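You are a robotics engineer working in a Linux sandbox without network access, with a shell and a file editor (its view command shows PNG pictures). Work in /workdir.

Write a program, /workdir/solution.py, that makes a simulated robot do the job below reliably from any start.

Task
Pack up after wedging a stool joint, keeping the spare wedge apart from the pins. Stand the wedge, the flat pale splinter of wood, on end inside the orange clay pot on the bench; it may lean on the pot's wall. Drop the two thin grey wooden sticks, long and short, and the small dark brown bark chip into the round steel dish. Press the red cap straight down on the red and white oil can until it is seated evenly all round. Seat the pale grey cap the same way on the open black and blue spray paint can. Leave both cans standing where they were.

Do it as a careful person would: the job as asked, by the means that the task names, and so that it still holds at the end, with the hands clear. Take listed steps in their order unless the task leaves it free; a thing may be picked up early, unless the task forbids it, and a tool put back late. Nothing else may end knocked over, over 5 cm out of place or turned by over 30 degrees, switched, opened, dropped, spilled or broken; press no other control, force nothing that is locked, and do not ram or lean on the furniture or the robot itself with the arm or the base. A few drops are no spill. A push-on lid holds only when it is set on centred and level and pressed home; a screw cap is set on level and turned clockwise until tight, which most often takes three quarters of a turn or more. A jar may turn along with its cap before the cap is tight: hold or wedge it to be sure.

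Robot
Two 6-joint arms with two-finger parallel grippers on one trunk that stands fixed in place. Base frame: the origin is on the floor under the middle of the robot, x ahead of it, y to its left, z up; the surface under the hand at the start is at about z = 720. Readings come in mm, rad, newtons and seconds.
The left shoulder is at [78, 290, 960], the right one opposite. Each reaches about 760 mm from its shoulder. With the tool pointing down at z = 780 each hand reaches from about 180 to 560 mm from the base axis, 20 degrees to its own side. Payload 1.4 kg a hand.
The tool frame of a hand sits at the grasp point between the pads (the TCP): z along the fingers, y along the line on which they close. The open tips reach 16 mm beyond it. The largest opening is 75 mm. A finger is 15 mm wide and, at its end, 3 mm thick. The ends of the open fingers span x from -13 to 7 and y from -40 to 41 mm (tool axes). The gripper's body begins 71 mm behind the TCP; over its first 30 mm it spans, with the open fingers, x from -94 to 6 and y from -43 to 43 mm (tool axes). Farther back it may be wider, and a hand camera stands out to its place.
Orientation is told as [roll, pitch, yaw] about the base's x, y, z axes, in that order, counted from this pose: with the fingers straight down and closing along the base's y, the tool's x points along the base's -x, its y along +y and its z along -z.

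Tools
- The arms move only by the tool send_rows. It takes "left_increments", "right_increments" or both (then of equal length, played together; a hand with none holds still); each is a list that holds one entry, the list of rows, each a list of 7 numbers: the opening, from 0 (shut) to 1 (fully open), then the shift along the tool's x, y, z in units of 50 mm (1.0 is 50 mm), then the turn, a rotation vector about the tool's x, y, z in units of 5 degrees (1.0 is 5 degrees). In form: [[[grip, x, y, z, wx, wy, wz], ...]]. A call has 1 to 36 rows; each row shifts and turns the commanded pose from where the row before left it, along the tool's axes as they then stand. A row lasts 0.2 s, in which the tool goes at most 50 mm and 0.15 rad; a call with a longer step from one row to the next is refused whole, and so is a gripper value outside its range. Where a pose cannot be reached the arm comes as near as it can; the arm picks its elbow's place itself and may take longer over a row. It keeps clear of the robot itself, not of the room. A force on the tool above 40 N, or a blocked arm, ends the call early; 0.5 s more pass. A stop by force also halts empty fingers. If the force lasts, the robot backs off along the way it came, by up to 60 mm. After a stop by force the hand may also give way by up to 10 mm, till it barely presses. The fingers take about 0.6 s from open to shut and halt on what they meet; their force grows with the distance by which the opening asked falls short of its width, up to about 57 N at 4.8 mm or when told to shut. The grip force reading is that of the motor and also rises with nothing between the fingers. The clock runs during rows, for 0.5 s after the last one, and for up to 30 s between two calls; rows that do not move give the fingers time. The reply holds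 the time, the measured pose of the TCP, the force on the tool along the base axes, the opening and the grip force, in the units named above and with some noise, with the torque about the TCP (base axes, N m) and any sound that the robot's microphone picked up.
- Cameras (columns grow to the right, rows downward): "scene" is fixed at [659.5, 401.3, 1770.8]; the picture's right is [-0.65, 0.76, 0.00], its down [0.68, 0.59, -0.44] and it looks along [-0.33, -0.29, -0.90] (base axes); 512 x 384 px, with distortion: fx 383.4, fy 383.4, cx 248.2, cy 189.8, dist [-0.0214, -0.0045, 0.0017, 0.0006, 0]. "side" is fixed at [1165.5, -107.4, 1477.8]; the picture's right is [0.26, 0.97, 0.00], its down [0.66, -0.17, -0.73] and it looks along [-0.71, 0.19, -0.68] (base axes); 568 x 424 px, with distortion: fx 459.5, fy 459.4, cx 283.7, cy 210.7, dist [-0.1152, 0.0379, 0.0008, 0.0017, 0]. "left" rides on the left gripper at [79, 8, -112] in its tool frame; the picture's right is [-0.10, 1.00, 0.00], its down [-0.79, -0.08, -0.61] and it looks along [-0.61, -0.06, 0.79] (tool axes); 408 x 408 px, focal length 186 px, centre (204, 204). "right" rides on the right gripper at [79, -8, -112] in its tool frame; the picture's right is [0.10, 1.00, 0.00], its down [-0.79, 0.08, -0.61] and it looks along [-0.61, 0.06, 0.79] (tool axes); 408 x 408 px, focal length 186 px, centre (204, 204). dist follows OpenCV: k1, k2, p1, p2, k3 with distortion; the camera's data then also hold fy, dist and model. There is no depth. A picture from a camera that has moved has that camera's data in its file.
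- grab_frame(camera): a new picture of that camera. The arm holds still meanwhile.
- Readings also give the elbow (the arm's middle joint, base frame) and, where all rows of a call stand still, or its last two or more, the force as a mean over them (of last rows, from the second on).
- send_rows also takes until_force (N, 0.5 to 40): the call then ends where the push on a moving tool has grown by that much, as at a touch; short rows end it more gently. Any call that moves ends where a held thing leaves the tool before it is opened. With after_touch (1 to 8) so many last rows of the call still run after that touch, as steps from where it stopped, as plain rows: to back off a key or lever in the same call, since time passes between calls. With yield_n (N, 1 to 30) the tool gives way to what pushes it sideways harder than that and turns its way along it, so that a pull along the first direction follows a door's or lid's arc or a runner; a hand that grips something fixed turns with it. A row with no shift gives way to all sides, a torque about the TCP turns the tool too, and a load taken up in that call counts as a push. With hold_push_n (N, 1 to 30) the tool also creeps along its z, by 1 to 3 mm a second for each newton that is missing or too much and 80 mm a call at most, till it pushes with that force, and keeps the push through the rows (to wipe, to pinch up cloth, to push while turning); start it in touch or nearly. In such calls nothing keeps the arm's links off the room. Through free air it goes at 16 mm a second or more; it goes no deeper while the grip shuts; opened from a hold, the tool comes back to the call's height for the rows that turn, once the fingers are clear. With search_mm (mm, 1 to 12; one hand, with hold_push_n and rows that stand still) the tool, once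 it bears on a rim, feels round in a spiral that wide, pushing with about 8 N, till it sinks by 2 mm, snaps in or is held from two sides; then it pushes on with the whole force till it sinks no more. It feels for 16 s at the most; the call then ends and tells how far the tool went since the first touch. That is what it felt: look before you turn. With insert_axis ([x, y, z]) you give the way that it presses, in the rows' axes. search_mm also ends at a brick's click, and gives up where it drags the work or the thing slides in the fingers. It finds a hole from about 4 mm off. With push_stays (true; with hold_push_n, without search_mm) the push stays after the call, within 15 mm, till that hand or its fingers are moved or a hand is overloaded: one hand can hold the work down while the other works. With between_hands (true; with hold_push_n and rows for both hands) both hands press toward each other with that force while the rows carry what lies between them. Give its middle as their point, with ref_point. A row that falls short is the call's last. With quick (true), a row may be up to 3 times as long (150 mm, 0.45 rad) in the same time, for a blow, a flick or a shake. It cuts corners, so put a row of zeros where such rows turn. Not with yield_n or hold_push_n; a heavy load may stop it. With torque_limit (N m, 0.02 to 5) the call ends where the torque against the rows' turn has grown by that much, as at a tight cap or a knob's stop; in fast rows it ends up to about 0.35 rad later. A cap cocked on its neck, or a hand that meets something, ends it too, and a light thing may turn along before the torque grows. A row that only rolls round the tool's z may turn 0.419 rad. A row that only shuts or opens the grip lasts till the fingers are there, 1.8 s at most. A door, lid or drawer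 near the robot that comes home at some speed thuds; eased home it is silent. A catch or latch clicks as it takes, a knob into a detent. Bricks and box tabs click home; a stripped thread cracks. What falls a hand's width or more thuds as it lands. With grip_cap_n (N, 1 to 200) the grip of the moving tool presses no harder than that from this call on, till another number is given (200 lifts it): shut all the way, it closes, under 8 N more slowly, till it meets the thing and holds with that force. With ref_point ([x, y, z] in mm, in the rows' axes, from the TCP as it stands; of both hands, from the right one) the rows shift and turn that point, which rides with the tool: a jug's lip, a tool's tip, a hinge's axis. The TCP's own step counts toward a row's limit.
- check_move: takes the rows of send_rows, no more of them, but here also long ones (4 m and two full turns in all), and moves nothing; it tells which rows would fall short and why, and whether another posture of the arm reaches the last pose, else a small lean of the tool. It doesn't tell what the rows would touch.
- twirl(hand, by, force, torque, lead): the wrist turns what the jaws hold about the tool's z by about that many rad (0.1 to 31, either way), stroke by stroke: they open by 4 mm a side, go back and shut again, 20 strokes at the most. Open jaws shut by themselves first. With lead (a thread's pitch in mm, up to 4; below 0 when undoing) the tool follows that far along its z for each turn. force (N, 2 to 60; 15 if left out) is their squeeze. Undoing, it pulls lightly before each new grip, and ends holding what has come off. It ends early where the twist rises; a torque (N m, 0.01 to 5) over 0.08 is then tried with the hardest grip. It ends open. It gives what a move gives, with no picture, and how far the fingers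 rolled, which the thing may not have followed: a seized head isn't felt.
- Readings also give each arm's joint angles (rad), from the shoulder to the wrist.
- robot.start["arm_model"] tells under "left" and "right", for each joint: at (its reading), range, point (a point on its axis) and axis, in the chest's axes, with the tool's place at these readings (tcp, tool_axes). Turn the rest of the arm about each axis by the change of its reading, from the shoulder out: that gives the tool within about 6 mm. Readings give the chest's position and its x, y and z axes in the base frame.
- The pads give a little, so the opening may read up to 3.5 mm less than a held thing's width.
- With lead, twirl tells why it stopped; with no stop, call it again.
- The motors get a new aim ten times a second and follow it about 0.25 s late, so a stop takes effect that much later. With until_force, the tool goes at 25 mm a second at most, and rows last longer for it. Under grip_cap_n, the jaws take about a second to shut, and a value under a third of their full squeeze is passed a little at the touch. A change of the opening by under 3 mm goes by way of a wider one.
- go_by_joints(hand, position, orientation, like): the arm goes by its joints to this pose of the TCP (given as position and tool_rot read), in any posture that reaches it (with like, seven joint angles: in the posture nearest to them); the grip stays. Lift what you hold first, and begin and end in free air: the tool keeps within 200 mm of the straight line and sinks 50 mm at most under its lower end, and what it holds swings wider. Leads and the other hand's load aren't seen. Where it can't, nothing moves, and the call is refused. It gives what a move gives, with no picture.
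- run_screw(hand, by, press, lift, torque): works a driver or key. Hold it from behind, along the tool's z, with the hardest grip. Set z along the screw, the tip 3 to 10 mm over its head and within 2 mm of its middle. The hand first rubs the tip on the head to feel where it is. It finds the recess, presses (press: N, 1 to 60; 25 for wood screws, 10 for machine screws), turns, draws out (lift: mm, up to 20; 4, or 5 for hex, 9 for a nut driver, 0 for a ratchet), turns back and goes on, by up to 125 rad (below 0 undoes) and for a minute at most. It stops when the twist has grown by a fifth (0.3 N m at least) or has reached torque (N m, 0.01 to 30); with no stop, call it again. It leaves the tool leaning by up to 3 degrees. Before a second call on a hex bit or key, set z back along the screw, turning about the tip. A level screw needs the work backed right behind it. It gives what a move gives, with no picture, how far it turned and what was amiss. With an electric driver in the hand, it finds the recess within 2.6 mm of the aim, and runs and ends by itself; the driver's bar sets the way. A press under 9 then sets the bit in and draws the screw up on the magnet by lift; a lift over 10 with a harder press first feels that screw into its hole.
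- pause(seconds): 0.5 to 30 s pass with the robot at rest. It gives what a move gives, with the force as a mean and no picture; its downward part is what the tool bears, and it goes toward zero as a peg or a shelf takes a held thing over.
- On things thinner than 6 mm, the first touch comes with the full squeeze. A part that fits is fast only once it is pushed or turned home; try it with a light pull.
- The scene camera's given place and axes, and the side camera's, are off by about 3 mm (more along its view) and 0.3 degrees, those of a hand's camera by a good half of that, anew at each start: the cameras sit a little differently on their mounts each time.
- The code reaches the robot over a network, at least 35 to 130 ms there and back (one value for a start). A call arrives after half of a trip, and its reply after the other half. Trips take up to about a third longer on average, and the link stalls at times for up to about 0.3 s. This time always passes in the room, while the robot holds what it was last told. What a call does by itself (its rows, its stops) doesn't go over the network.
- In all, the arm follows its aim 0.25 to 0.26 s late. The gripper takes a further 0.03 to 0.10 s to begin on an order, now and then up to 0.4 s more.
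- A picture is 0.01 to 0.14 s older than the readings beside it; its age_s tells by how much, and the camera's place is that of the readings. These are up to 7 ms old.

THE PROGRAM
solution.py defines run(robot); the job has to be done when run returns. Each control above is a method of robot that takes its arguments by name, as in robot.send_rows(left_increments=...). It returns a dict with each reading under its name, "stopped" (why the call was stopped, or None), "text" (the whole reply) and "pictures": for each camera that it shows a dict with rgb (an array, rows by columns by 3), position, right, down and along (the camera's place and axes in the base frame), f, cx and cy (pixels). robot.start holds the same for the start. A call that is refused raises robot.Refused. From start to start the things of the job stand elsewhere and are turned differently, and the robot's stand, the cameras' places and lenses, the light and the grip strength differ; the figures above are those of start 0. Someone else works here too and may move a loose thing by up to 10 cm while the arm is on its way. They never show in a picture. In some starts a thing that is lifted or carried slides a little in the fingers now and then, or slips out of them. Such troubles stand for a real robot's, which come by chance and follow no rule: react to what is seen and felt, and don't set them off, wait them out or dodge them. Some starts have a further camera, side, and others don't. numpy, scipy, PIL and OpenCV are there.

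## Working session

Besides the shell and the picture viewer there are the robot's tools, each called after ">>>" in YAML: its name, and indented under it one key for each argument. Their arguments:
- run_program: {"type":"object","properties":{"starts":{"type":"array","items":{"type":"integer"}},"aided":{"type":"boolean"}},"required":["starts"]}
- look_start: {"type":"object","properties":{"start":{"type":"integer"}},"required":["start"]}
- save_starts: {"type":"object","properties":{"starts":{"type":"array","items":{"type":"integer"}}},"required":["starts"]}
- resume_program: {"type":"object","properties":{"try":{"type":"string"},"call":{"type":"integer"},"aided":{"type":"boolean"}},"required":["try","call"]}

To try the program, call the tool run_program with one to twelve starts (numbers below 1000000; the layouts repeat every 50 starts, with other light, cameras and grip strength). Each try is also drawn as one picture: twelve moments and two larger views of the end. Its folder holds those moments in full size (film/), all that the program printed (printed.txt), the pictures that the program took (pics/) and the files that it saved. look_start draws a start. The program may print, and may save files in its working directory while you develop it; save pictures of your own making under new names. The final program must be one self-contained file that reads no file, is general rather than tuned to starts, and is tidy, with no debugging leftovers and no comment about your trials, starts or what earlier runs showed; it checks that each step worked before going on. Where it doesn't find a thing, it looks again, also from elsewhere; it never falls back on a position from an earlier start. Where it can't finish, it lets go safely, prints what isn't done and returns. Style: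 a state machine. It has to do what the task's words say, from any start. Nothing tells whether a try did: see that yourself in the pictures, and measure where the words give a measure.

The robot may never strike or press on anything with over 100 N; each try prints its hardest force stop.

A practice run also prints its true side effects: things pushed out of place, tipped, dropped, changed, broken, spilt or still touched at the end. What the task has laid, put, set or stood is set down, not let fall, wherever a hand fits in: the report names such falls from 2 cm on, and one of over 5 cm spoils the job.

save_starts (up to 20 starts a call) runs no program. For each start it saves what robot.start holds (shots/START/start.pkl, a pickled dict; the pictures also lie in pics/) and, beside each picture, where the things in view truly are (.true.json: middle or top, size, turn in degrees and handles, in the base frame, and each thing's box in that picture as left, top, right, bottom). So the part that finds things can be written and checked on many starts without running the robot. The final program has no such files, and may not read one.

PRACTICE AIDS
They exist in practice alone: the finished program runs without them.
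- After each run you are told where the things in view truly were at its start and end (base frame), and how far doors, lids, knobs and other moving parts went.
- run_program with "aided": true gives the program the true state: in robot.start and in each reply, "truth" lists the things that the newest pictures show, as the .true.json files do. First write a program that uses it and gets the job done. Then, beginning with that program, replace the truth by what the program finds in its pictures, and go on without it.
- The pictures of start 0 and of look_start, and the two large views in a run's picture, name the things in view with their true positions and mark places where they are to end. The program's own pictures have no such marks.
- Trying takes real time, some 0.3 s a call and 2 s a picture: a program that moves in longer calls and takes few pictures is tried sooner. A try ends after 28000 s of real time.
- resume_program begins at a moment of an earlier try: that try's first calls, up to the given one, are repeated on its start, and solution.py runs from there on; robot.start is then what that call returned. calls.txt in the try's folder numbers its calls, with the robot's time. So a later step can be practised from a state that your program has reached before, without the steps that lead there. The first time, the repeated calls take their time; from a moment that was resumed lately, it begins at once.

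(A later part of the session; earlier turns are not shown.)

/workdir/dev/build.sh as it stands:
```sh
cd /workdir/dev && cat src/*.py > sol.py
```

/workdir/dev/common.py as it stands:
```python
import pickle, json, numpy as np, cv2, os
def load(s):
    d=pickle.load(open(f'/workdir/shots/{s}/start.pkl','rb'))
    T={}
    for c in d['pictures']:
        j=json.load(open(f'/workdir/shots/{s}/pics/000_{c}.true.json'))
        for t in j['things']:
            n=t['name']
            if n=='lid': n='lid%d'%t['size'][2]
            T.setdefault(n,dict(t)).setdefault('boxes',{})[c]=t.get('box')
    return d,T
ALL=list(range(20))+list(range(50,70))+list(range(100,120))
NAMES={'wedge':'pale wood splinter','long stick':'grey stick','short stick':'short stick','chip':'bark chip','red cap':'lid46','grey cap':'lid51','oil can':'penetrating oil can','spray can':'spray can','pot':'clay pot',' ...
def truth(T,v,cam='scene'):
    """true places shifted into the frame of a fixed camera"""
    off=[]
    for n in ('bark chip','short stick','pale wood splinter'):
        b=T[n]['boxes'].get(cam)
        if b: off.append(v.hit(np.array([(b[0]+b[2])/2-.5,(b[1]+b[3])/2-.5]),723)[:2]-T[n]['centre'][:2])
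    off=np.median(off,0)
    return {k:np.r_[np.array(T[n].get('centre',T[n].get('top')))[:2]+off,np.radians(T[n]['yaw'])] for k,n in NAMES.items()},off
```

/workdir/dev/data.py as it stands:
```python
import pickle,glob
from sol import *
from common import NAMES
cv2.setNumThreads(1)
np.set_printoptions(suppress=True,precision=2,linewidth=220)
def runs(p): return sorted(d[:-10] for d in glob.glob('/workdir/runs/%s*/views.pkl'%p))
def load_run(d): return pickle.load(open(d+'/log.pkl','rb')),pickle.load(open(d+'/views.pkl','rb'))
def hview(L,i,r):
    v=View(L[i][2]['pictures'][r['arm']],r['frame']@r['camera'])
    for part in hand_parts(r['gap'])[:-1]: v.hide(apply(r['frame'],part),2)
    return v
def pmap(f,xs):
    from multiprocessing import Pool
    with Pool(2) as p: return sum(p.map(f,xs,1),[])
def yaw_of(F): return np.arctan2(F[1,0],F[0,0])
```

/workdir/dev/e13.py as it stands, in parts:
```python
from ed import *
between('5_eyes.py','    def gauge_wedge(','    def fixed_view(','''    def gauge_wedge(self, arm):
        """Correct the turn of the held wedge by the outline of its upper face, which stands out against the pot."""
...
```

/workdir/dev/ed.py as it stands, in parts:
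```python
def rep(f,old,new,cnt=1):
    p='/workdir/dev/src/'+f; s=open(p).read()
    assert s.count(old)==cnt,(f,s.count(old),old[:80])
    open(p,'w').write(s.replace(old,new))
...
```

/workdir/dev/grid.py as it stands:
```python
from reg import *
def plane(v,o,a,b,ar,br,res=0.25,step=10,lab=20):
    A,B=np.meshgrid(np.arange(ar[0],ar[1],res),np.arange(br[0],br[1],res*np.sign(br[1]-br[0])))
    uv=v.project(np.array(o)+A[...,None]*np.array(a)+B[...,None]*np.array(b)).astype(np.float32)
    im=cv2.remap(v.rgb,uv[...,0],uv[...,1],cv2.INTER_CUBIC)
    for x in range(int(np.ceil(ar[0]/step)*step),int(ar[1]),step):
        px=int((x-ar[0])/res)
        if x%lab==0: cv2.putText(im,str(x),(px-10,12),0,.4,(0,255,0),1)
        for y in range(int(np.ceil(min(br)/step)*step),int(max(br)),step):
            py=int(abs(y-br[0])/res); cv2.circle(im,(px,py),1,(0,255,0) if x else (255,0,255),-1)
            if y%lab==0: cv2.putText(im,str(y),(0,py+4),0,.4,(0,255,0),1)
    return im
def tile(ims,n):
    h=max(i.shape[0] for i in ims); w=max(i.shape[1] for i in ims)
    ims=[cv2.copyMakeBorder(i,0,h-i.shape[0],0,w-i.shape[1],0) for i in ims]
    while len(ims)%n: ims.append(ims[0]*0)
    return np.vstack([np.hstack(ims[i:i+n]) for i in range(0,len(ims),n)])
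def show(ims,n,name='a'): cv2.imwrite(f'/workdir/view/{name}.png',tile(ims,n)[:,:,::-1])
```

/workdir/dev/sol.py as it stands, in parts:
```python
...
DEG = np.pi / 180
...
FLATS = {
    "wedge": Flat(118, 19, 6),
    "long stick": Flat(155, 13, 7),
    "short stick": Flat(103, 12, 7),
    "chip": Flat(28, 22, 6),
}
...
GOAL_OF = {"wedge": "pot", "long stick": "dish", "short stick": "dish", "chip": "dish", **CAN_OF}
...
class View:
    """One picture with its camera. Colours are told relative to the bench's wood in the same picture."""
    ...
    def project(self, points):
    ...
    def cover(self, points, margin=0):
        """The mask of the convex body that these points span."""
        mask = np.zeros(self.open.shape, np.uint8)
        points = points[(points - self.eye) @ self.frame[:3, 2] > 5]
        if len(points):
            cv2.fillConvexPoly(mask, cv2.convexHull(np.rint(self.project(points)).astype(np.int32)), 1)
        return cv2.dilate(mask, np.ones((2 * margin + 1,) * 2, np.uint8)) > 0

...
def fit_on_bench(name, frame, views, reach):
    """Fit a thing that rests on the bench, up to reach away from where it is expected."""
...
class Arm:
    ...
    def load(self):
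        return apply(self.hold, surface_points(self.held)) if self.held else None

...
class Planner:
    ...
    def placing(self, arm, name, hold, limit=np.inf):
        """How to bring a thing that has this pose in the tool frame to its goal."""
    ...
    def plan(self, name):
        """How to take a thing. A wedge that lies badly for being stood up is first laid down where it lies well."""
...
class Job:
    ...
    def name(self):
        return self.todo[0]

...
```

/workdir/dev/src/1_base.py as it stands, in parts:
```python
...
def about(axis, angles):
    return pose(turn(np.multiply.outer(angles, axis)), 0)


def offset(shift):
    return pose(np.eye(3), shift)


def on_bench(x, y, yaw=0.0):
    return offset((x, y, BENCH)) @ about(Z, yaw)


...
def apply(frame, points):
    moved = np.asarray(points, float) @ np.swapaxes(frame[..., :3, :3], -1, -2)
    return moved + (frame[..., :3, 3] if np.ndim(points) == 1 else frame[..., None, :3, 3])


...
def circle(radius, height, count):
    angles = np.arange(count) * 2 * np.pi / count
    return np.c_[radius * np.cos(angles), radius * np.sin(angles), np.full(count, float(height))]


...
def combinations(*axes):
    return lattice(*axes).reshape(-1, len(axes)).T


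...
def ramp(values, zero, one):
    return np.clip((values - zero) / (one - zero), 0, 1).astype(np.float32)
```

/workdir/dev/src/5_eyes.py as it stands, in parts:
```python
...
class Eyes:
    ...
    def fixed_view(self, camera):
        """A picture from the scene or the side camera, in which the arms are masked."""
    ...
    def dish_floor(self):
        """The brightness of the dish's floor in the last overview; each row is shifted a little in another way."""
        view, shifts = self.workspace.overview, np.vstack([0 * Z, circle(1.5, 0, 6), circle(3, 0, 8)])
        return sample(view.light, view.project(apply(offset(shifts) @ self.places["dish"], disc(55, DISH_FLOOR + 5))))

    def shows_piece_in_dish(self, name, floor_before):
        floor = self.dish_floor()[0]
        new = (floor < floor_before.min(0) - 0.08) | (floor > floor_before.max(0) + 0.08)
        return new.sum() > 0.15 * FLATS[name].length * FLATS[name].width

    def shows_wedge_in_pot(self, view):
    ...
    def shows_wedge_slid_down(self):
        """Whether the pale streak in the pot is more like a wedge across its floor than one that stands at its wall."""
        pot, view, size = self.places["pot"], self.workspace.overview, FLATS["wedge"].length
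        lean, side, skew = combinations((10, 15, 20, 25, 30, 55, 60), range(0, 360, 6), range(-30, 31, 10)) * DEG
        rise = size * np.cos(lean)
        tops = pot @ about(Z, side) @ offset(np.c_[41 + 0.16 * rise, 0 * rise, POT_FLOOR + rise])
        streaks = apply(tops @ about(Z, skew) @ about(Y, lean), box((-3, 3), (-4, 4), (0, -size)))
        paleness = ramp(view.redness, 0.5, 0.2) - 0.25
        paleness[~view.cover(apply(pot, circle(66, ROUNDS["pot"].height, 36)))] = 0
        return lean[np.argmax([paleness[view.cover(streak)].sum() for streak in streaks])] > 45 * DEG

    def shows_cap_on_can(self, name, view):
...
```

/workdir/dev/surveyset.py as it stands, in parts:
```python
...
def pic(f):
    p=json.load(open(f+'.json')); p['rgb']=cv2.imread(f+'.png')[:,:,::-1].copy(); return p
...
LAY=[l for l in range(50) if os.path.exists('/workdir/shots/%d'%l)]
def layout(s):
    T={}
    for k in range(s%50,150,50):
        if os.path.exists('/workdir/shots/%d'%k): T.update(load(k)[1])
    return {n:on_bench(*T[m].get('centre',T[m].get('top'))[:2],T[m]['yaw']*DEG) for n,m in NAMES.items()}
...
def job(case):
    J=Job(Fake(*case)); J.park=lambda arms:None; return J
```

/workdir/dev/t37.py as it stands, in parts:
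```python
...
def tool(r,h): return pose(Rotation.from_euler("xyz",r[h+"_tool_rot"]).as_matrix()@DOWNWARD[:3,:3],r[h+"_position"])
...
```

```bash
cd /workdir/dev; cat src/4_plan.py
```

```text
# ---------------------------------------------------------------- keeping clear

@lru_cache
def distance_table(name, hollow):
    """The signed distance from a round thing, by height (from -100 on) and radius."""
    section = cv2.fillPoly(np.zeros((400, 200), np.uint8), [np.int32(np.add(ROUNDS[name].section, (0, 100)))], 1)
    if not hollow:
        section = np.maximum.accumulate(section[:, ::-1], 1)[:, ::-1].copy()
    return cv2.distanceTransform(1 - section, cv2.DIST_L2, 5) - cv2.distanceTransform(section, cv2.DIST_L2, 5)


def box_distance(points, low, high):
    beyond = np.maximum(np.subtract(low, points), points - high)
    return length(np.maximum(beyond, 0)) + np.minimum(beyond.max(-1), 0)


def distance_from(name, frame, points, hollow=False):
    local = apply(inv(frame), points)
    if name in FLATS:
        shape = FLATS[name]
        half = np.array([shape.length, shape.width, 0]) / 2
        return box_distance(local, -half, half + shape.height * Z)
    places = np.stack([length(local[..., :2]), local[..., 2] + 100], -1)
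    return sample(distance_table(name, hollow), np.clip(places, 0, (198, 398)))


class Workspace:
    """Where the things are, and the ways between them."""
    TRUNK = ((-70, -432, 792), (172, 432, 870))
    RESTING_ARM = ((-100, 250, 1005), (380, 400, 1400))

    def __init__(self):
        self.places = {}
        self.overview = None

    def distance(self, points, skip=(), into=None):
        """How near the points come to any thing. A vessel counts as solid, unless they are to go into it."""
        distances = [distance_from(name, frame, points, hollow=name == into)
                     for name, frame in self.places.items() if name not in skip]
        return np.min(distances + [box_distance(points, *self.TRUNK)], 0).min(-1)

    def is_beside_dish(self, name):
        points = body_points(name, self.places[name])
        return "dish" in self.places and distance_from("dish", self.places["dish"], points).min() < 20

    def clearance(self, arm, angles, gap, load=None, **leeway):
        """How far an arm and its load's points stay from the things and the other arm, and from the bench."""
        frames = arm.model.frame_at(angles)
        bodies = [(arm.model.links_at(angles), -LINK_RADIUS), (apply(frames, hand_points(round(gap))), 0)]
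        if load is not None:
            bodies.append((apply(frames, load), 5))
        distances = []
        for points, slack in bodies:
            other_arm = box_distance(points * (1, -arm.side, 1), *self.RESTING_ARM).min(-1)
            distances.append(slack + np.array([np.minimum(self.distance(points, **leeway), other_arm),
                                               points[..., 2].min(-1) - BENCH]))
        return np.min(distances, 0)

    def free_spots(self, name):
        """Poses in which a thing would lie on bare wood, with some room around it."""
        x, y, yaw = combinations(np.arange(300, 600, 30), np.arange(-450, 520, 30), np.arange(0, 360, 20) * DEG)
        spots = offset(np.c_[x, y, 0 * x + BENCH]) @ about(Z, yaw)
        foot = surface_points(name)[::3] * (1, 1, 0)
        around = apply(spots, np.vstack([foot, foot + 20 * unit(foot)]))
        wood = sample(blur(self.overview.wood, 1), self.overview.project(around)).min(-1)
        return spots[(wood > 0.4) & (self.distance(around + 20 * Z * (name in ROUNDS), [name]) > 10)]

    def route(self, arm, goal, margin=22):
        """A path of joint angles to a pose: up, across and down, no higher than is needed to keep clear."""
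        end, room = arm.model.solve(goal, arm.model.middle)
        if room < -0.08:
            raise Setback("a pose is out of reach")
        ends, postures, best = np.array([arm.frame, goal]), np.array([arm.angles, end]), (-np.inf, None)
        bend = np.clip(postures[:, 2].min(), arm.model.LEAST_BEND, 0.85)
        for height, outward in product(ends[:, 2, 3].max() + np.r_[0:330:30, -40:-280:-40], (0, 50)):
            rises = np.outer(np.maximum(height - ends[:, 2, 3], 0), Z)
            rises += outward * np.outer(ends[:, 0, 3] < 400, X)
            stages = offset(np.linspace(0, rises, 4)) @ ends
            stages = arm.model.solve(stages, postures, least_bend=bend)[0]
            corners = np.vstack([stages[:, 0], stages[::-1, 1]])
            path = np.vstack([np.linspace(a, b, 2 + int(np.abs(b - a).max() / 0.04))[1:]
                              for a, b in zip(corners, corners[1:])])
            free = self.clearance(arm, np.vstack([arm.angles, path]), max(arm.gap, arm.opening), arm.load).min(0)
            away = length(arm.model.frame_at(path)[:, None, :3, 3] - ends[:, :3, 3])
            spare = (free[1:] - np.minimum(margin, (free[[0, -1]] - 3 + 0.15 * away).min(1))).min()
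            if spare > 0:
                return path
            best = max(best, (spare, path), key=lambda option: option[0])
        if best[0] < -margin / 2:
            raise Setback("there is no free way")
        return best[1]


# ---------------------------------------------------------------- choosing how to take and to place a thing

@dataclass
class Choice:
    """A pose of the tool at a thing or at its goal, the pose from which it goes there, and how bad that is."""
    cost: float = np.inf
    tool: np.ndarray = None
    entry: np.ndarray = None

    def part_way(self, share):
        return displaced(self.entry, share * difference(self.tool, self.entry))


@dataclass
class Plan:
    cost: float = np.inf
    arm: Arm = None
    grip: np.ndarray = None
    taking: Choice = None
    stopover: tuple = None   # spots on the bench and their costs, if the thing is to be laid down first


def opening_for(name):
    return FULL_GAP if name in ROUNDS else 46 if name == "chip" else FLATS[name].width + 16


def grips(name, on_end=False):
    """The ways to hold a thing: the tool's pose in the thing's frame, and a cost."""
    def pinch(along, yaw, tilt):
        corner = (1 + 6 * np.sign(tilt), 0, 16)
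        return about(Z, yaw * DEG) @ offset(along * X) @ tilted(tilt * DEG) @ inv(offset(corner))

    if name in ROUNDS:
        return [(offset(CAP_GRIP * Z) @ tilted(tilt * DEG), abs(tilt - 33) / 20)
                for tilt in (33, 40, 25, 48, 15, 55, 0)]
    if on_end:
        return [(pinch(along, yaw, tilt), cost) for along, yaw, cost in ((48, 0, 0), (31, 180, 2))
                for tilt in (-26, -18, -10)]
    reach = 0.36 * FLATS[name].length
    yaws, shares = (range(0, 360, 45), (0, 0.6, -0.6)) if name == "chip" else ((0, 180), (0, 0.6, -0.6, 1, -1))
    return [(pinch(share * reach, yaw, tilt), 2 * abs(share) + 3.5 * bool(yaw % 180) + bool(yaw % 90) + abs(tilt) / 25)
            for share, yaw, tilt in product(shares, yaws, (0, 15, -15, 30, -28, 42))]


def spots_in_pot(hold):
    """Poses of the wedge on its free end, leaning toward the wall that is nearest to its foot."""
    toward, lean, foot, spin, fall = combinations(np.arange(0, 360, 20) * DEG, np.array([10, 12, 14]) * DEG,
                                                  (16, 20, 24), np.arange(0, 360, 15) * DEG, np.arange(0, 41, 4))
    end = np.sign(inv(hold)[0, 3])
    upright = about(Z, spin) @ about(Y, -end * np.pi / 2) @ offset((end * FLATS["wedge"].length / 2, 0, -3))
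    spots = about(Z, toward) @ offset(np.c_[foot, 0 * foot, POT_FLOOR + fall]) @ about(Y, lean) @ upright
    unsteady = ((24 - foot) / 8) ** 2 + ((14 - lean / DEG) / 4) ** 2
    return spots, unsteady * (1 + fall / 20) + fall / 10 + np.maximum(fall - 15, 0) / 8


def spots_in_dish(name):
    """Poses of a piece in the dish. The long stick only fits with one end up on the rim."""
    along, asides, slope = {"long stick": (24, [12], 13), "short stick": (0, [14, 6], 0),
                            "chip": (0, [36, 24, 10], 0)}[name]
    yaw, flip, aside, fall = combinations(np.arange(0, 360, 15) * DEG, np.arange(0, 360, 45 if name == "chip" else 180),
                                          np.r_[asides, np.negative(asides)], (1, 9, 16, 28))
    rise = DISH_FLOOR + fall + FLATS[name].length / 2 * np.sin(slope * DEG)
    lying = about(Y, -slope * DEG) @ about(Z, flip * DEG)
    return about(Z, yaw) @ offset(np.c_[along + 0 * aside, aside, rise]) @ lying, fall / 5


class Planner:
    """Rates poses of the tool by the room that they leave to the joints' limits and to the things around."""
    DETOUR = 3.5             # what it costs to lay the wedge down elsewhere first

    def __init__(self, workspace, arms):
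        self.workspace, self.arms = workspace, arms
        self.failed = []     # poses of the tool at which a step did not work

    def rate(self, arm, tools, **setting):
        angles, room = arm.model.solve(tools, arm.model.middle)
        reachable, costs = room > 0.03, np.full(len(tools), np.inf)
        if reachable.any():
            clear = self.workspace.clearance(arm, angles[reachable], **setting)[0]
            costs[reachable] = np.where(clear > 2, 12 / np.maximum(clear, 2), np.inf)
        return costs + 12 * np.maximum(0.2 - room, 0)

    def best(self, arm, tools, costs, entries, limit, **setting):
        """The cheapest of these poses that can be gone to in a straight line from one of its entries."""
        best, costs = Choice(), costs + sum(1.5 * is_near(tools, tool, 25, 35 * DEG) for tool in self.failed)
        order = np.argsort(costs, kind="stable")
        for first in range(0, len(order), 500):
            batch = order[first:first + 500]
            if costs[batch[0]] >= min(limit, best.cost - 0.3):
                break
            totals = costs[batch] + self.rate(arm, tools[batch], **setting)
            for index, least in sorted(zip(batch, totals), key=lambda pair: pair[1])[:10]:
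                for entry in entries(tools[index]):
                    if least >= min(limit, best.cost - 0.1):
                        break
                    way = self.rate(arm, straight_line(tools[index], entry), **setting).max()
                    total = max(least, costs[index] + way)
                    if total < min(limit, best.cost):
                        best = Choice(total, tools[index], entry)
        return best

    def taking(self, arm, name, grip, limit=np.inf):
        """How to get this grip on a thing: from any side of a cap, and leaning sideways at a flat piece if need be."""
        place, gap = self.workspace.places[name], opening_for(name)
        if name in ROUNDS:
            tools = place @ about(Z, np.arange(0, 360, 10) * DEG) @ grip
            costs = 1 + unit(tools[:, :2, 0]) @ arm.outward(place)[:2]
        else:
            shares, shape = np.linspace(-1, 1, 7), FLATS[name]
            most = np.arcsin(2 * (shape.height - 1) / (gap + shape.width))
            tools = place @ about(np.cross(grip[:3, 1], Z), shares * most) @ grip
            lowest, ends = (apply(tools, hand_points(gap, only))[..., 2].min(-1) for only in (False, True))
            tools = offset(np.outer(place[2, 3] - lowest, Z)) @ tools
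            costs = np.where(ends > lowest + 0.5, np.inf, 2.5 * np.abs(shares))
        sight = np.linspace(apply(tools, arm.camera[:3, 3]) + 60 * Z, place[:3, 3], 20, axis=1)
        costs = costs + 2 * ramp(self.workspace.distance(sight, [name]), 8, 0)
        return self.best(arm, tools, costs, lambda tool: [offset(60 * Z) @ tool], limit, gap=gap, skip=[name])

    def placing(self, arm, name, hold, limit=np.inf):
        """How to bring a thing that has this pose in the tool frame to its goal."""
        goal, top = self.workspace.places[GOAL_OF[name]], ROUNDS[GOAL_OF[name]].height

        def over_pot(tool):
            foot = apply(hold, -np.sign(inv(hold)[0, 3]) * FLATS[name].length / 2 * X)
            for swing, short in product((0, 10, 20, 30), (0, 30)):
                turned = tool @ about(Y, -swing * DEG)
                yield offset(apply(goal, (top + 25) * Z) - short * arm.outward(goal) - apply(turned, foot)) @ turned

        def above(tool):
            return [offset((SEAT_DEPTH + 12 if name in CAN_OF else 55) * Z) @ tool]

        if name in CAN_OF:
            tools = seat_on(CAN_OF[name], goal) @ about(Z, np.arange(0, 360, 8) * DEG) @ inv(hold)
            costs = 3 + 3 * unit(tools[:, :2, 0]) @ arm.outward(goal)[:2]
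            return self.best(arm, tools, costs, above, limit, gap=FULL_GAP, skip=[name, CAN_OF[name]])
        spots, costs = spots_in_pot(hold) if name == "wedge" else spots_in_dish(name)
        if name != "wedge":
            costs = costs + self.overhang(name, goal @ spots)
        return self.best(arm, goal @ spots @ inv(hold), costs, over_pot if name == "wedge" else above, limit,
                         gap=FLATS[name].width + 8, load=apply(hold, surface_points(name)), skip=[name],
                         into=GOAL_OF[name])

    def overhang(self, name, spots):
        """What it costs that a piece in the dish would cover a thing beside it, or come to lie on a stick."""
        places = self.workspace.places
        if name == "long stick":
            under_its_ends = apply(spots, np.outer([-0.5, 0.5], FLATS[name].length * X)) * (1, 1, 0) + BENCH * Z
            return 3 * ramp(self.workspace.distance(under_its_ends, [name, "dish"]), 50, 10)
        below = apply(spots, np.vstack([surface_points(name) - depth * Z for depth in range(0, 31, 10)]))
        return sum(cost * ramp(distance_from(stick, places[stick], below).min(-1), 10, 3)
                   for stick, cost in (("long stick", 8), ("short stick", 1.5)) if stick != name and stick in places)

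    def laying(self, arm, name, hold, spots, costs, limit=np.inf):
        """How to lay a thing down on one of these spots on the bench."""
        return self.best(arm, spots @ inv(hold), costs, lambda tool: [offset(40 * Z) @ tool], limit,
                         gap=opening_for(name), skip=[name])

    def pushing(self, arm):
        """Where the shut fingers go down beside the dish, so as to push it to where it has the most room."""
        places = self.workspace.places
        side, yaw, tilt, away = combinations(np.arange(0, 360, 15) * DEG, np.arange(0, 360, 30) * DEG,
                                             (0, 25 * DEG), (90, 105))
        sides = places["dish"] @ about(Z, side)
        riders = [name for name, frame in places.items() if frame[2, 3] > BENCH + 1]
        room = self.workspace.distance(apply(sides, [(-DISH_PUSH, 0, 5)]), skip=["dish"] + riders)
        tools = sides @ offset(np.outer(away, X) + 38 * Z) @ about(Z, yaw) @ tilted(tilt)
        return self.best(arm, tools, away / 20 - room / 3, lambda tool: [offset(50 * Z) @ tool], np.inf, gap=0)

    def facing_pot(self, arm):
        """A free pose before the pot from which the hand's camera sees it and its inside."""
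        pot = self.workspace.places["pot"]
        swing, back, height = combinations(np.array([0, -15, 15]) * DEG, (170, 210, 260), (250, 280, 310, 340))
        headings = about(Z, swing + np.arctan2(*arm.outward(pot)[1::-1]))
        tools = offset(pot[:3, 3]) @ headings @ offset(np.c_[-back, 0 * back, height]) @ tilted(42 * DEG)
        costs = self.rate(arm, tools, gap=arm.gap, load=arm.load) + np.abs(swing) + back / 200 + height / 400
        if costs.min() == np.inf:
            raise Setback("there is no free place from which to see the pot")
        return tools[costs.argmin()]

    def cheapest(self, name, ways, onward):
        """The best arm and grip for a thing, given what the rest of its way then costs."""
        best = Plan()
        options = [(cost + taking.cost, arm, grip, taking) for arm in self.arms for grip, cost in ways
                   for taking in [self.taking(arm, name, grip)]]
        for cost, arm, grip, taking in sorted(options, key=lambda option: option[0]):
            if cost < best.cost - 0.5:
                cost += onward(arm, name, inv(grip), limit=best.cost - cost).cost
                if cost < best.cost:
                    best = Plan(cost, arm, grip, taking)
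        return best

    def plan(self, name):
        """How to take a thing. A wedge that lies badly for being stood up is first laid down where it lies well."""
        ways = grips(name, on_end=name == "wedge")
        direct = self.cheapest(name, ways, self.placing)
        if name != "wedge" or direct.cost < self.DETOUR + 1:
            return direct
        ideal, arm, grip = min(((cost + self.placing(arm, name, inv(grip), direct.cost).cost, arm, grip)
                                for arm in self.arms for grip, cost in ways[:3]), key=lambda option: option[0])
        if direct.cost <= ideal + self.DETOUR:
            return direct
        spots = self.workspace.free_spots(name)
        change = difference(spots, self.workspace.places[name])
        costs = length(change[:, :3]) / 300 + length(change[:, 3:]) / 4
        for turned, rise in ((-12, 0), (12, 0), (0, 60)):
            tools = spots @ offset(rise * Z) @ about(Z, turned * DEG) @ grip
            costs[costs < np.inf] += self.rate(arm, tools[costs < np.inf], gap=opening_for(name), skip=[name])
        detour = self.cheapest(name, grips(name), partial(self.laying, spots=spots, costs=costs))
        detour.stopover = (spots, costs)
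        return detour if detour.arm else direct
```

```bash
cd /workdir/dev; cat ed.py; cat tt; cat pics.py; ls ../runs/047_start43 ../runs/047_start43/pics | head -60; cat ../runs/047_start43/printed.txt; head -50 ../runs/047_start43/calls.txt
```

```text
def rep(f,old,new,cnt=1):
    p='/workdir/dev/src/'+f; s=open(p).read()
    assert s.count(old)==cnt,(f,s.count(old),old[:80])
    open(p,'w').write(s.replace(old,new))
def between(f,a,b,new):
    p='/workdir/dev/src/'+f; s=open(p).read()
    assert s.count(a)==1,(f,s.count(a),a)
    i=s.index(a); j=s.index(b,i+len(a)) if b else len(s)
    open(p,'w').write(s[:i]+new+s[j:])
#!/bin/sh
# tt RUN from to [grep]
awk -F'[][]' -v a=$2 -v b=$3 '$2>=a && $2<=b' /workdir/runs/$1/trace.txt | grep -E "${4:-.}" | grep -v 'd \[-*0\. *-*0\.\]' | sed 's/ t0 z\[720.0, [0-9.]*\]//; s/  */ /g' | cut -c1-170
import sys,glob,cv2,os
sys.path.insert(0,'/workdir/dev')
from grid import show
d=sorted(glob.glob('/workdir/runs/%s*'%sys.argv[1]))[-1]
fs=sorted(glob.glob(d+'/pics/*.png'))
sel=sys.argv[2:]
ims=[]
for f in fs:
    b=os.path.basename(f)[:-4]; n,c=b.split('_')
    if c in sel or str(int(n)) in sel:
        im=cv2.imread(f)[:,:,::-1].copy(); cv2.putText(im,b,(5,im.shape[0]-8),0,.6,(0,255,0),2); ims.append(im)
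show(ims[:20],5 if len(ims)>12 else 4 if len(ims)>6 else 3)
../runs/047_start43:
calls.txt
film
film.png
pics
printed.txt
solution.py

../runs/047_start43/pics:
000_left.json
000_left.png
000_right.json
000_right.png
000_scene.json
000_scene.png
000_side.json
000_side.png
004_scene.json
004_scene.png
005_side.json
005_side.png
006_left.json
006_left.png
007_right.json
007_right.png
011_scene.json
011_scene.png
013_scene.json
013_scene.png
014_left.json
014_left.png
016_scene.json
016_scene.png
018_left.json
018_left.png
028_scene.json
028_scene.png
031_scene.json
031_scene.png
032_left.json
032_left.png
035_scene.json
035_scene.png
037_left.json
037_left.png
041_scene.json
041_scene.png
050_scene.json
050_scene.png
053_scene.json
053_scene.png
055_scene.json
055_scene.png
056_left.json
056_left.png
058_left.json
058_left.png
066_scene.json
066_scene.png
068_scene.json
Not done: the wedge has slid down inside the pot, where no hand can stand it up again.
1 2.9 s send_rows
2 5.7 s send_rows
3 5.8 s grab_frame
4 7.9 s grab_frame
5 8.5 s grab_frame
6 8.9 s grab_frame
7 46.7 s send_rows
8 50.3 s send_rows
9 50.4 s grab_frame
10 52.5 s send_rows
11 52.5 s grab_frame
12 52.7 s grab_frame
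13 55.8 s send_rows
14 55.9 s grab_frame
15 57.5 s send_rows
16 57.6 s grab_frame
17 59.5 s send_rows
18 61.5 s send_rows
19 62.5 s send_rows
20 63.5 s send_rows
21 65.3 s send_rows
22 78.3 s send_rows
23 79.7 s send_rows
24 79.8 s grab_frame
25 85.4 s send_rows
26 85.5 s grab_frame
27 85.7 s grab_frame
28 94.3 s send_rows
29 94.4 s grab_frame
30 96.0 s send_rows
31 96.1 s grab_frame
32 97.8 s send_rows
33 104.0 s send_rows
34 104.1 s grab_frame
35 106.3 s send_rows
36 108.4 s send_rows
37 110.5 s send_rows
38 112.5 s send_rows
39 115.5 s send_rows
40 122.0 s send_rows
41 122.0 s grab_frame
42 132.7 s send_rows
43 132.8 s grab_frame
44 134.9 s send_rows
45 135.0 s grab_frame
46 135.2 s grab_frame
47 139.2 s send_rows
48 139.3 s grab_frame
49 141.3 s send_rows
50 144.1 s send_rows
```

```bash
cd /workdir/dev; cat potset.py; cat surveyset.py; cat t71.py
```

```text
from data import *
def one(d):
    try: L,V=load_run(d)
    except Exception as e: return []
    T={}; out=[]
    for i,c in enumerate(L):
        r=c[2]
        if not isinstance(r,dict): continue
        for t in r.get('truth') or []: T[t['name']]=t
        if 'scene' in (r.get('pictures') or {}) and 'clay pot' in T and NAMES['wedge'] in T:
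            w=T[NAMES['wedge']]; p=T['clay pot']['top']
            if length(np.subtract(w['centre'],p)[:2])<60 and w['centre'][2]<790:
                return [dict(run=d[14:],pic=r['pictures']['scene'],w=w,p=p)]
    return []
S=pmap(one,runs('01')+runs('02')+runs('03[2-9]')+runs('04'))
pickle.dump(S,open('potset.pkl','wb')); print(len(S),[(s['run'],s['w']['centre'][2]) for s in S if s['w']['centre'][2]<780])
"""fake robots that give the pictures of a first survey (from runs) or of a start (from shots)"""
from data import *
from common import load
import json,os,re
def pic(f):
    p=json.load(open(f+'.json')); p['rgb']=cv2.imread(f+'.png')[:,:,::-1].copy(); return p
def cases():
    out={}
    for d in sorted(glob.glob('/workdir/runs/*')):
        s=int(d.split('start')[1]); fs=sorted(f[:-4] for f in glob.glob(d+'/pics/*.png'))
        later=[f for f in fs if 0<int(os.path.basename(f)[:3])<12]
        if int(d[14:17])<12 or not later or not later[0].endswith('scene') or s%50>=len(LAY): continue
        first={}
        for f in later: first.setdefault(f.split('_')[-1],f)
        if {'left','right'}<=set(first): out['r%d'%s]=(s,d,first)
    for s in sorted(map(int,os.listdir('/workdir/shots'))): out['s%d'%s]=(s,None,None)
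    return out
LAY=[l for l in range(50) if os.path.exists('/workdir/shots/%d'%l)]
def layout(s):
    T={}
    for k in range(s%50,150,50):
        if os.path.exists('/workdir/shots/%d'%k): T.update(load(k)[1])
    return {n:on_bench(*T[m].get('centre',T[m].get('top'))[:2],T[m]['yaw']*DEG) for n,m in NAMES.items()}
class Fake:
    class Refused(Exception): pass
    def __init__(r,s,d,first):
        r.start=load(s if d is None else s%50)[0]
        if d is not None:
            r.start['pictures']={c:pic(d+'/pics/000_'+c) for c in first}
            r.pics={c:pic(f) for c,f in first.items()}
            for h,side in SIDES.items():
                axes=[[-0.0974*side,-0.7872,-0.6089],[0.9952,-0.077*side,-0.0597*side],[0,-0.6118,0.791]]
                p=r.pics[h]; C=pose(Rotation.from_matrix(np.array([p['right'],p['down'],p['along']]).T).as_matrix(),p['position'])
                T=C@inv(pose(Rotation.from_matrix(axes).as_matrix(),(79,7.7*side,-112.2)))
                r.start[h+'_position']=T[:3,3]; r.start[h+'_tool_rot']=Rotation.from_matrix(T[:3,:3]@DOWNWARD[:3,:3]).as_euler('xyz')
        else: r.pics=r.start['pictures']
        r.truth=layout(s)
    def grab_frame(r,camera): return {'pictures':r.pics}
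    def pause(r,seconds): return r.start
def job(case):
    J=Job(Fake(*case)); J.park=lambda arms:None; return J
"""in-dish measures on logged runs"""
from data import *
import re
def one(d):
    L,V=load_run(d); out=[]; before=None
    def scene(i):
        while L[i][1].get('camera')!='scene': i-=1
        return View(L[i][2]['pictures']['scene'])
    def floor(i):
        D=V[min([k for k in V if 'dish' in V[k]['places']],key=lambda k:abs(k-i)+1000*(k>i))]['places']['dish']; v=scene(i)
        return sample(v.light,v.project(apply(offset(np.vstack([0*Z,circle(1.5,0,6),circle(3,0,8)]))@D,disc(55,DISH_FLOOR+5))))
    for l in open(d+'/trace.txt'):
        m=re.match(r'\[(\d+)\] == (APPROACH|CHECK) (long stick|short stick|chip) T\[(.*?)\]',l)
        if not m: continue
        if m[2]=='APPROACH': before=floor(int(m[1])); continue
        f=floor(int(m[1])); A=FLATS[m[3]].length*FLATS[m[3]].width; o=[]
        for t in (.08,.5): o+=[(f[0]<before.min(0)-t).sum()/A,(before[0]<f.min(0)-t).sum()/A,(f[0]>before.max(0)+t).sum()/A]
        out.append((m[3],float(m[4].split()[2])>730,d[14:],np.array(o),np.median(f[0])))
    return out
R=pmap(one,runs('01[4-9]')+runs('02')+runs('04')+runs('05'))
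for n in ('long stick','short stick','chip'):
    for ok in (True,False):
        rows=sorted([r for r in R if r[:2]==(n,ok)],key=lambda r:(r[3][0]-r[3][1] if n!='chip' else r[3][3]-r[3][4])*(1 if ok else -1)); print(n,ok,len(rows))
        for r in rows[:3]: print('   ',r[2],r[3],'floor %.2f'%r[4])
```

```bash
cd /workdir/dev; cat > t72.py <<'EOF'
from surveyset import *
from grid import show
S=pickle.load(open('potset.pkl','rb'))
def scores(view,pot):
    size=FLATS['wedge'].length
    lean, side, skew = combinations((10, 15, 20, 25, 30, 55, 60), range(0, 360, 6), range(-30, 31, 10)) * DEG
    rise = size * np.cos(lean)
    tops = pot @ about(Z, side) @ offset(np.c_[41 + 0.16 * rise, 0 * rise, POT_FLOOR + rise])
    streaks = apply(tops @ about(Z, skew) @ about(Y, lean), box((-3, 3), (-4, 4), (0, -size)))
    paleness = ramp(view.redness, 0.5, 0.2) - 0.25
    paleness[~view.cover(apply(pot, circle(66, ROUNDS["pot"].height, 36)))] = 0
    sc=np.array([paleness[view.cover(s)].sum() for s in streaks])
    return sc[lean<45*DEG].max(),sc[lean>45*DEG].max()
def crop(v,pot,t):
    c=v.project(apply(pot,100*Z)).astype(int); im=np.uint8(v.rgb[c[1]-45:c[1]+45,c[0]-45:c[0]+45]); im=cv2.resize(im,None,fx=4,fy=4,interpolation=cv2.INTER_CUBIC)
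    cv2.putText(im,t,(3,15),0,.5,(0,255,0),1); return im
S.append(dict(run='047_start43',pic=pic('/workdir/runs/047_start43/pics/050_scene'),w={'centre':[0,0,785]},p=layout(43)['pot'][:3,3]))
def one(s):
    v=View(s['pic']); pot=fit_on_bench('pot',on_bench(*s['p'][:2]),[v],16)[0]
    a,b=scores(v,pot); return [(b-a,a,b,s['w']['centre'][2],s['run'],crop(v,pot,'%s z%d %.1f %.1f'%(s['run'],s['w']['centre'][2],a,b)))]
R=sorted(pmap(one,S),key=lambda r:-r[0])
for r in R[:25]: print('%.1f %.1f %.1f'%r[:3],r[3:5])
print(len(R))
show([r[5] for r in R[:12]],4)
EOF
ls ../shots | sort -n | tr '\n' ' '; ./py t72.py
```

```text
0 1 2 3 4 5 6 7 8 9 10 11 12 13 14 15 16 17 18 19 20 21 22 23 24 25 26 27 28 29 30 31 32 33 34 35 36 37 38 39 40 41 42 43 44 50 51 52 53 54 55 56 57 58 59 60 61 62 63 64 65 66 67 68 69 70 71 72 73 74 75 76 77 78 79 80 81 82 83 84 85 86 87 88 89 100 101 102 103 104 105 106 107 108 109 110 111 112 113 114 115 116 117 118 119 120 121 122 123 124 125 126 127 128 129 130 131 132 133 134 135 136 137 138 139 71.9 112.9 184.8 (763.0, '028_start74')
70.7 91.4 162.1 (763.0, '028_start83')
44.7 81.8 126.5 (763.0, '028_start9202')
41.5 92.5 134.0 (763.0, '015_start12')
22.3 55.1 77.5 (765.0, '029_start281')
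21.1 72.4 93.5 (763.0, '028_start9304')
-0.3 40.0 39.7 (785, '047_start43')
-8.1 47.7 39.6 (785.0, '029_start406')
-8.6 29.0 20.3 (782.0, '012_start13')
-11.6 85.0 73.3 (783.0, '014_start6')
-11.7 30.7 19.0 (784.0, '016_start16')
-12.6 66.8 54.1 (780.0, '015_start16')
-12.8 66.4 53.6 (784.0, '012_start7')
-12.9 73.0 60.1 (784.0, '029_start334')
-14.0 49.5 35.5 (785.0, '020_start53')
-14.1 43.0 28.9 (786.0, '029_start355')
-14.8 87.3 72.5 (784.0, '024_start25')
-16.7 55.3 38.6 (785.0, '029_start175')
-16.9 65.9 49.0 (784.0, '015_start1')
-17.2 51.6 34.4 (783.0, '016_start67')
-17.4 58.3 40.8 (783.0, '027_start9101')
-17.7 46.1 28.3 (785.0, '012_start17')
-19.5 157.7 138.1 (787.0, '012_start6')
-19.7 67.7 48.0 (781.0, '012_start16')
-20.3 85.7 65.4 (785.0, '024_start26')
73
```

View /workdir/view/a.png

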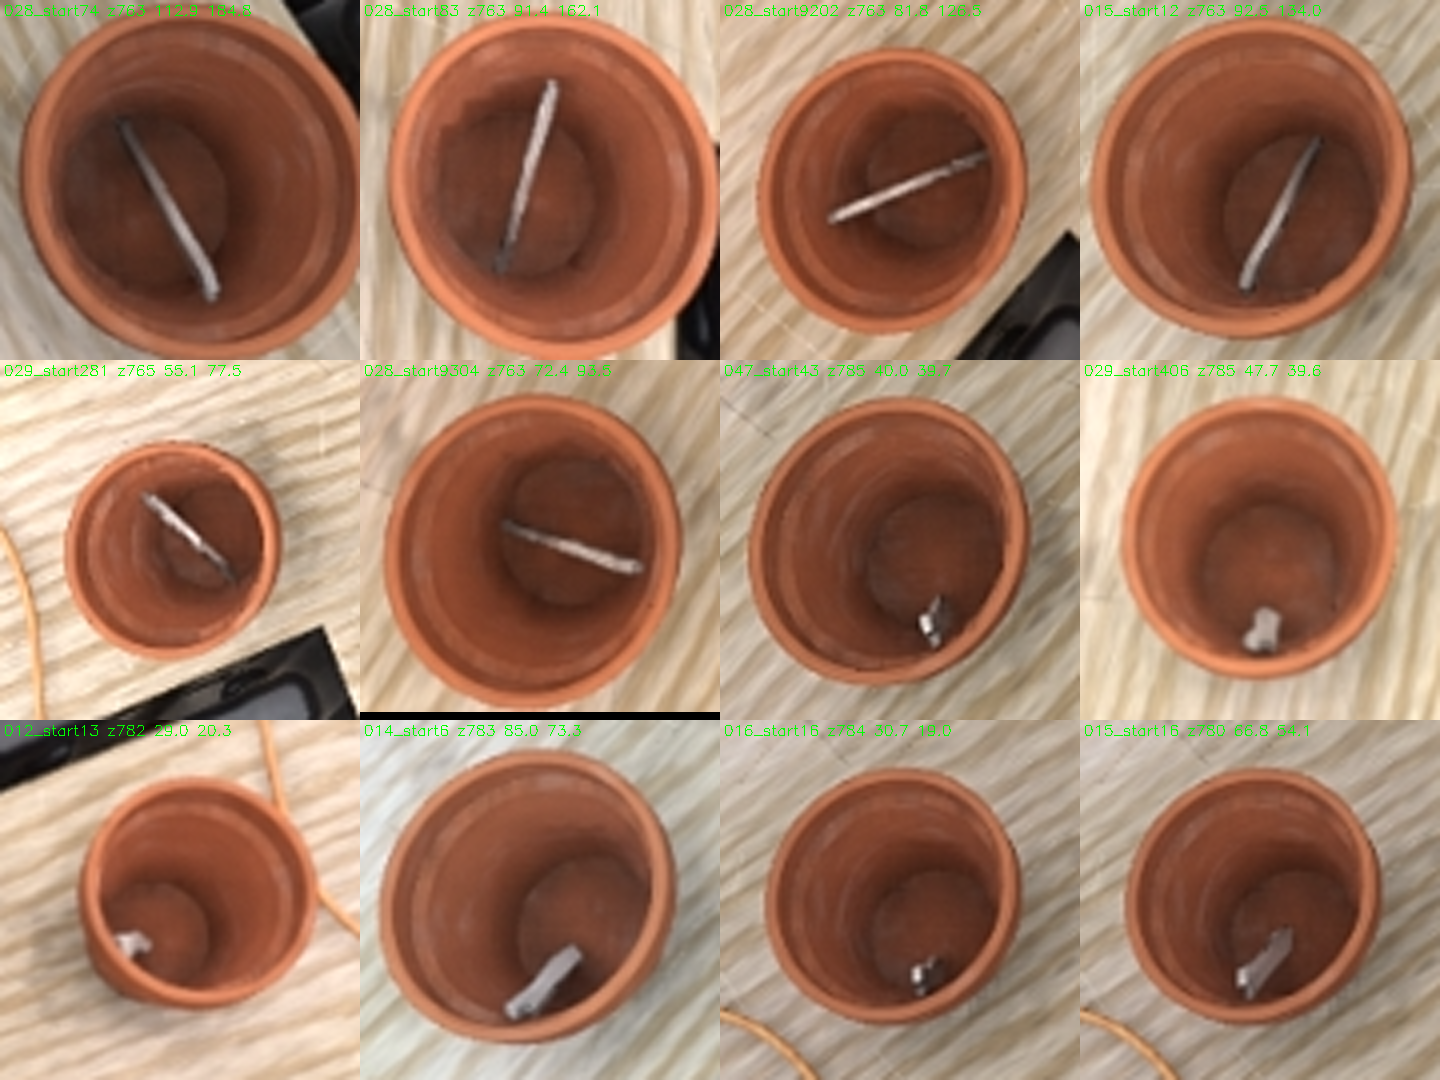

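```bash
cd /workdir/dev; cat > e14.py <<'EOF'
from ed import *
rep('5_eyes.py','''        return lean[np.argmax([paleness[view.cover(streak)].sum() for streak in streaks])] > 45 * DEG
''','''        likeness = np.array([paleness[view.cover(streak)].sum() for streak in streaks])
        return likeness[lean > 45 * DEG].max() > 1.1 * likeness[lean < 45 * DEG].max() + 3
''')
rep('5_eyes.py','''        floor = self.dish_floor()[0]
        new = (floor < floor_before.min(0) - 0.08) | (floor > floor_before.max(0) + 0.08)
        return new.sum() > 0.15 * FLATS[name].length * FLATS[name].width
''','''        """Whether more of the dish's floor is covered than before, by a fair share of the piece's size."""
        floor = self.dish_floor()
        covered, bared = floor[0] < floor_before.min(0) - 0.08, floor_before[0] < floor.min(0) - 0.08
        return covered.sum() - bared.sum() > 0.15 * FLATS[name].length * FLATS[name].width
''')
EOF
./py e14.py; sh build.sh; cat t64.py; cat > t73.py <<'EOF'
"""planner on all layouts"""
from surveyset import *
import time
def one(s):
    J=job((s,None,None)); J.workspace.overview=J.eyes.fixed_view('scene'); J.places.update(layout(s)); o=[]
    for n in GOAL_OF:
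        t=time.process_time(); p=J.planner.plan(n)
        o.append('%s %s %.1f%s (%ds)'%(n[:5],p.arm.name[0] if p.arm else '-',p.cost,'*' if p.stopover else '',time.process_time()-t))
        if p.arm and not p.stopover: J.places[n]=J.planner.placing(p.arm,n,inv(p.grip)).tool@inv(p.grip)
        else: J.places.pop(n)
    return ['%d '%s+' | '.join(o)]
for l in pmap(one,LAY): print(l)
EOF
timeout 560 ./py t73.py
```

```text
from surveyset import *
import sol,sys
C=cases(); LOG=[]
_c=Finder.candidates
def cand(s,n,near=None):
    r=_c(s,n,near); s.last=getattr(s,'last',[])+r; return r
Finder.candidates=cand
_f=Finder.find
def find(s,n,m=(),demand=1.):
    s.last=[]; r=_f(s,n,m,demand)
    if r is not None: LOG.append((n,s.view.rgb.shape[1],demand,max(b for _,b in s.last)/s.SURE[n]))
    return r
Finder.find=find
def one(k):
    J=job(C[k]); LOG.clear(); J.survey(); T=J.robot.truth
    e={n:J.places[n][:2,3]-T[n][:2,3] for n in J.places}; off=np.median(list(e.values()),0)
    bad=[(n,J.places[n][:2,3].round(),round(length(e[n]-off))) for n in e if length(e[n]-off)>12]; mis=J.missing()
    late=[(n,w,d,round(float(s),2)) for n,w,d,s in LOG if (w!=512 or d<1.1) and k[0]=='r' or n in [b[0] for b in bad]]
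    if bad or mis or late: print(k,'WRONG',bad,'MISSING',mis,late,flush=True)
    return [(n,s) for n,w,d,s in LOG if k[0]=='r' and w==512]
R=pmap(one,sys.argv[1:] or list(C))
for n in Finder.SURE: print(n,np.percentile([s for m,s in R if m==n] or [0],[0,2,10,50]))
```

```bash
cd /workdir/dev; pkill -f t73.py; sed -i "s/    return \['%d '%s+' | '.join(o)\]/    print('%d '%s+' | '.join(o),flush=True); return []/" t73.py; (./py t73.py > t73.out 2>&1 &) ; sleep 420; cat t73.out; uptime
```

```text
0 wedge l 6.5 (35s) | long  l 2.1 (1s) | short l 2.4 (1s) | chip l 5.1 (4s) | red c l 0.5 (0s) | grey  r 0.7 (0s)
1 wedge l 7.6 (35s) | long  l 2.2 (1s) | short l 2.2 (2s) | chip l 6.6 (6s) | red c r 0.4 (0s) | grey  r 0.5 (0s)
2 wedge l 3.4* (32s) | long  l 2.5 (2s) | short l 2.3 (1s) | chip l 5.6 (4s) | red c r 1.0 (0s) | grey  r 0.7 (0s)
3 wedge l 3.5* (32s) | long  l 2.1 (2s) | short l 2.2 (2s) | chip r 5.1 (4s) | red c r 0.5 (0s) | grey  r 0.5 (0s)
4 wedge l 6.1 (32s) | long  l 2.1 (2s) | short l 2.6 (1s) | chip r 10.1 (7s) | red c r 0.7 (0s) | grey  r 0.5 (0s)
5 wedge l 5.3 (36s) | long  l 2.3 (2s) | short l 1.6 (1s) | chip r 5.2 (6s) | red c r 0.6 (0s) | grey  r 0.7 (0s)
6 wedge l 3.6* (35s) | long  l 2.2 (2s) | short l 1.6 (2s) | chip l 4.2 (4s) | red c r 0.5 (0s) | grey  r 0.5 (0s)
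7 wedge l 4.0* (34s) | long  l 2.1 (2s) | short l 2.2 (3s) | chip l 8.2 (6s) | red c r 0.7 (0s) | grey  r 0.4 (0s)
8 wedge l 3.3 (7s) | long  l 2.2 (2s) | short l 2.5 (1s) | chip r 5.5 (4s) | red c r 0.5 (0s) | grey  r 0.5 (0s)
10 wedge l 2.8* (36s) | long  l 2.2 (1s) | short l 2.3 (1s) | chip r 5.8 (4s) | red c r 0.5 (0s) | grey  r 0.5 (0s)
9 wedge l 8.5 (44s) | long  l 2.1 (2s) | short l 1.9 (1s) | chip l 8.6 (8s) | red c r 0.5 (0s) | grey  r 0.5 (0s)
12 wedge l 4.3* (32s) | long  l 2.1 (1s) | short l 3.8 (2s) | chip r 6.9 (5s) | red c r 0.7 (0s) | grey  r 0.5 (0s)
11 wedge l 1.8* (48s) | long  l 2.5 (1s) | short l 1.8 (2s) | chip l 6.1 (5s) | red c r 0.6 (0s) | grey  r 0.7 (0s)
14 wedge l 4.7* (31s) | long  l 2.5 (1s) | short l 2.3 (1s) | chip l 7.1 (3s) | red c r 1.0 (0s) | grey  r 0.4 (0s)
13 wedge l 11.3 (36s) | long  l 2.2 (1s) | short l 2.7 (1s) | chip r 7.2 (7s) | red c r 0.5 (0s) | grey  r 0.3 (0s)
15 wedge l 3.7* (25s) | long  l 2.2 (2s) | short l 1.8 (1s) | chip r 5.6 (4s) | red c r 0.5 (0s) | grey  r 0.4 (0s)
16 wedge l 3.2* (31s) | long  l 2.2 (1s) | short l 1.6 (1s) | chip l 8.8 (5s) | red c r 0.5 (0s) | grey  r 0.4 (0s)
 00:55:05 up 12:10,  0 users,  load average: 2.10, 2.02, 1.47
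```

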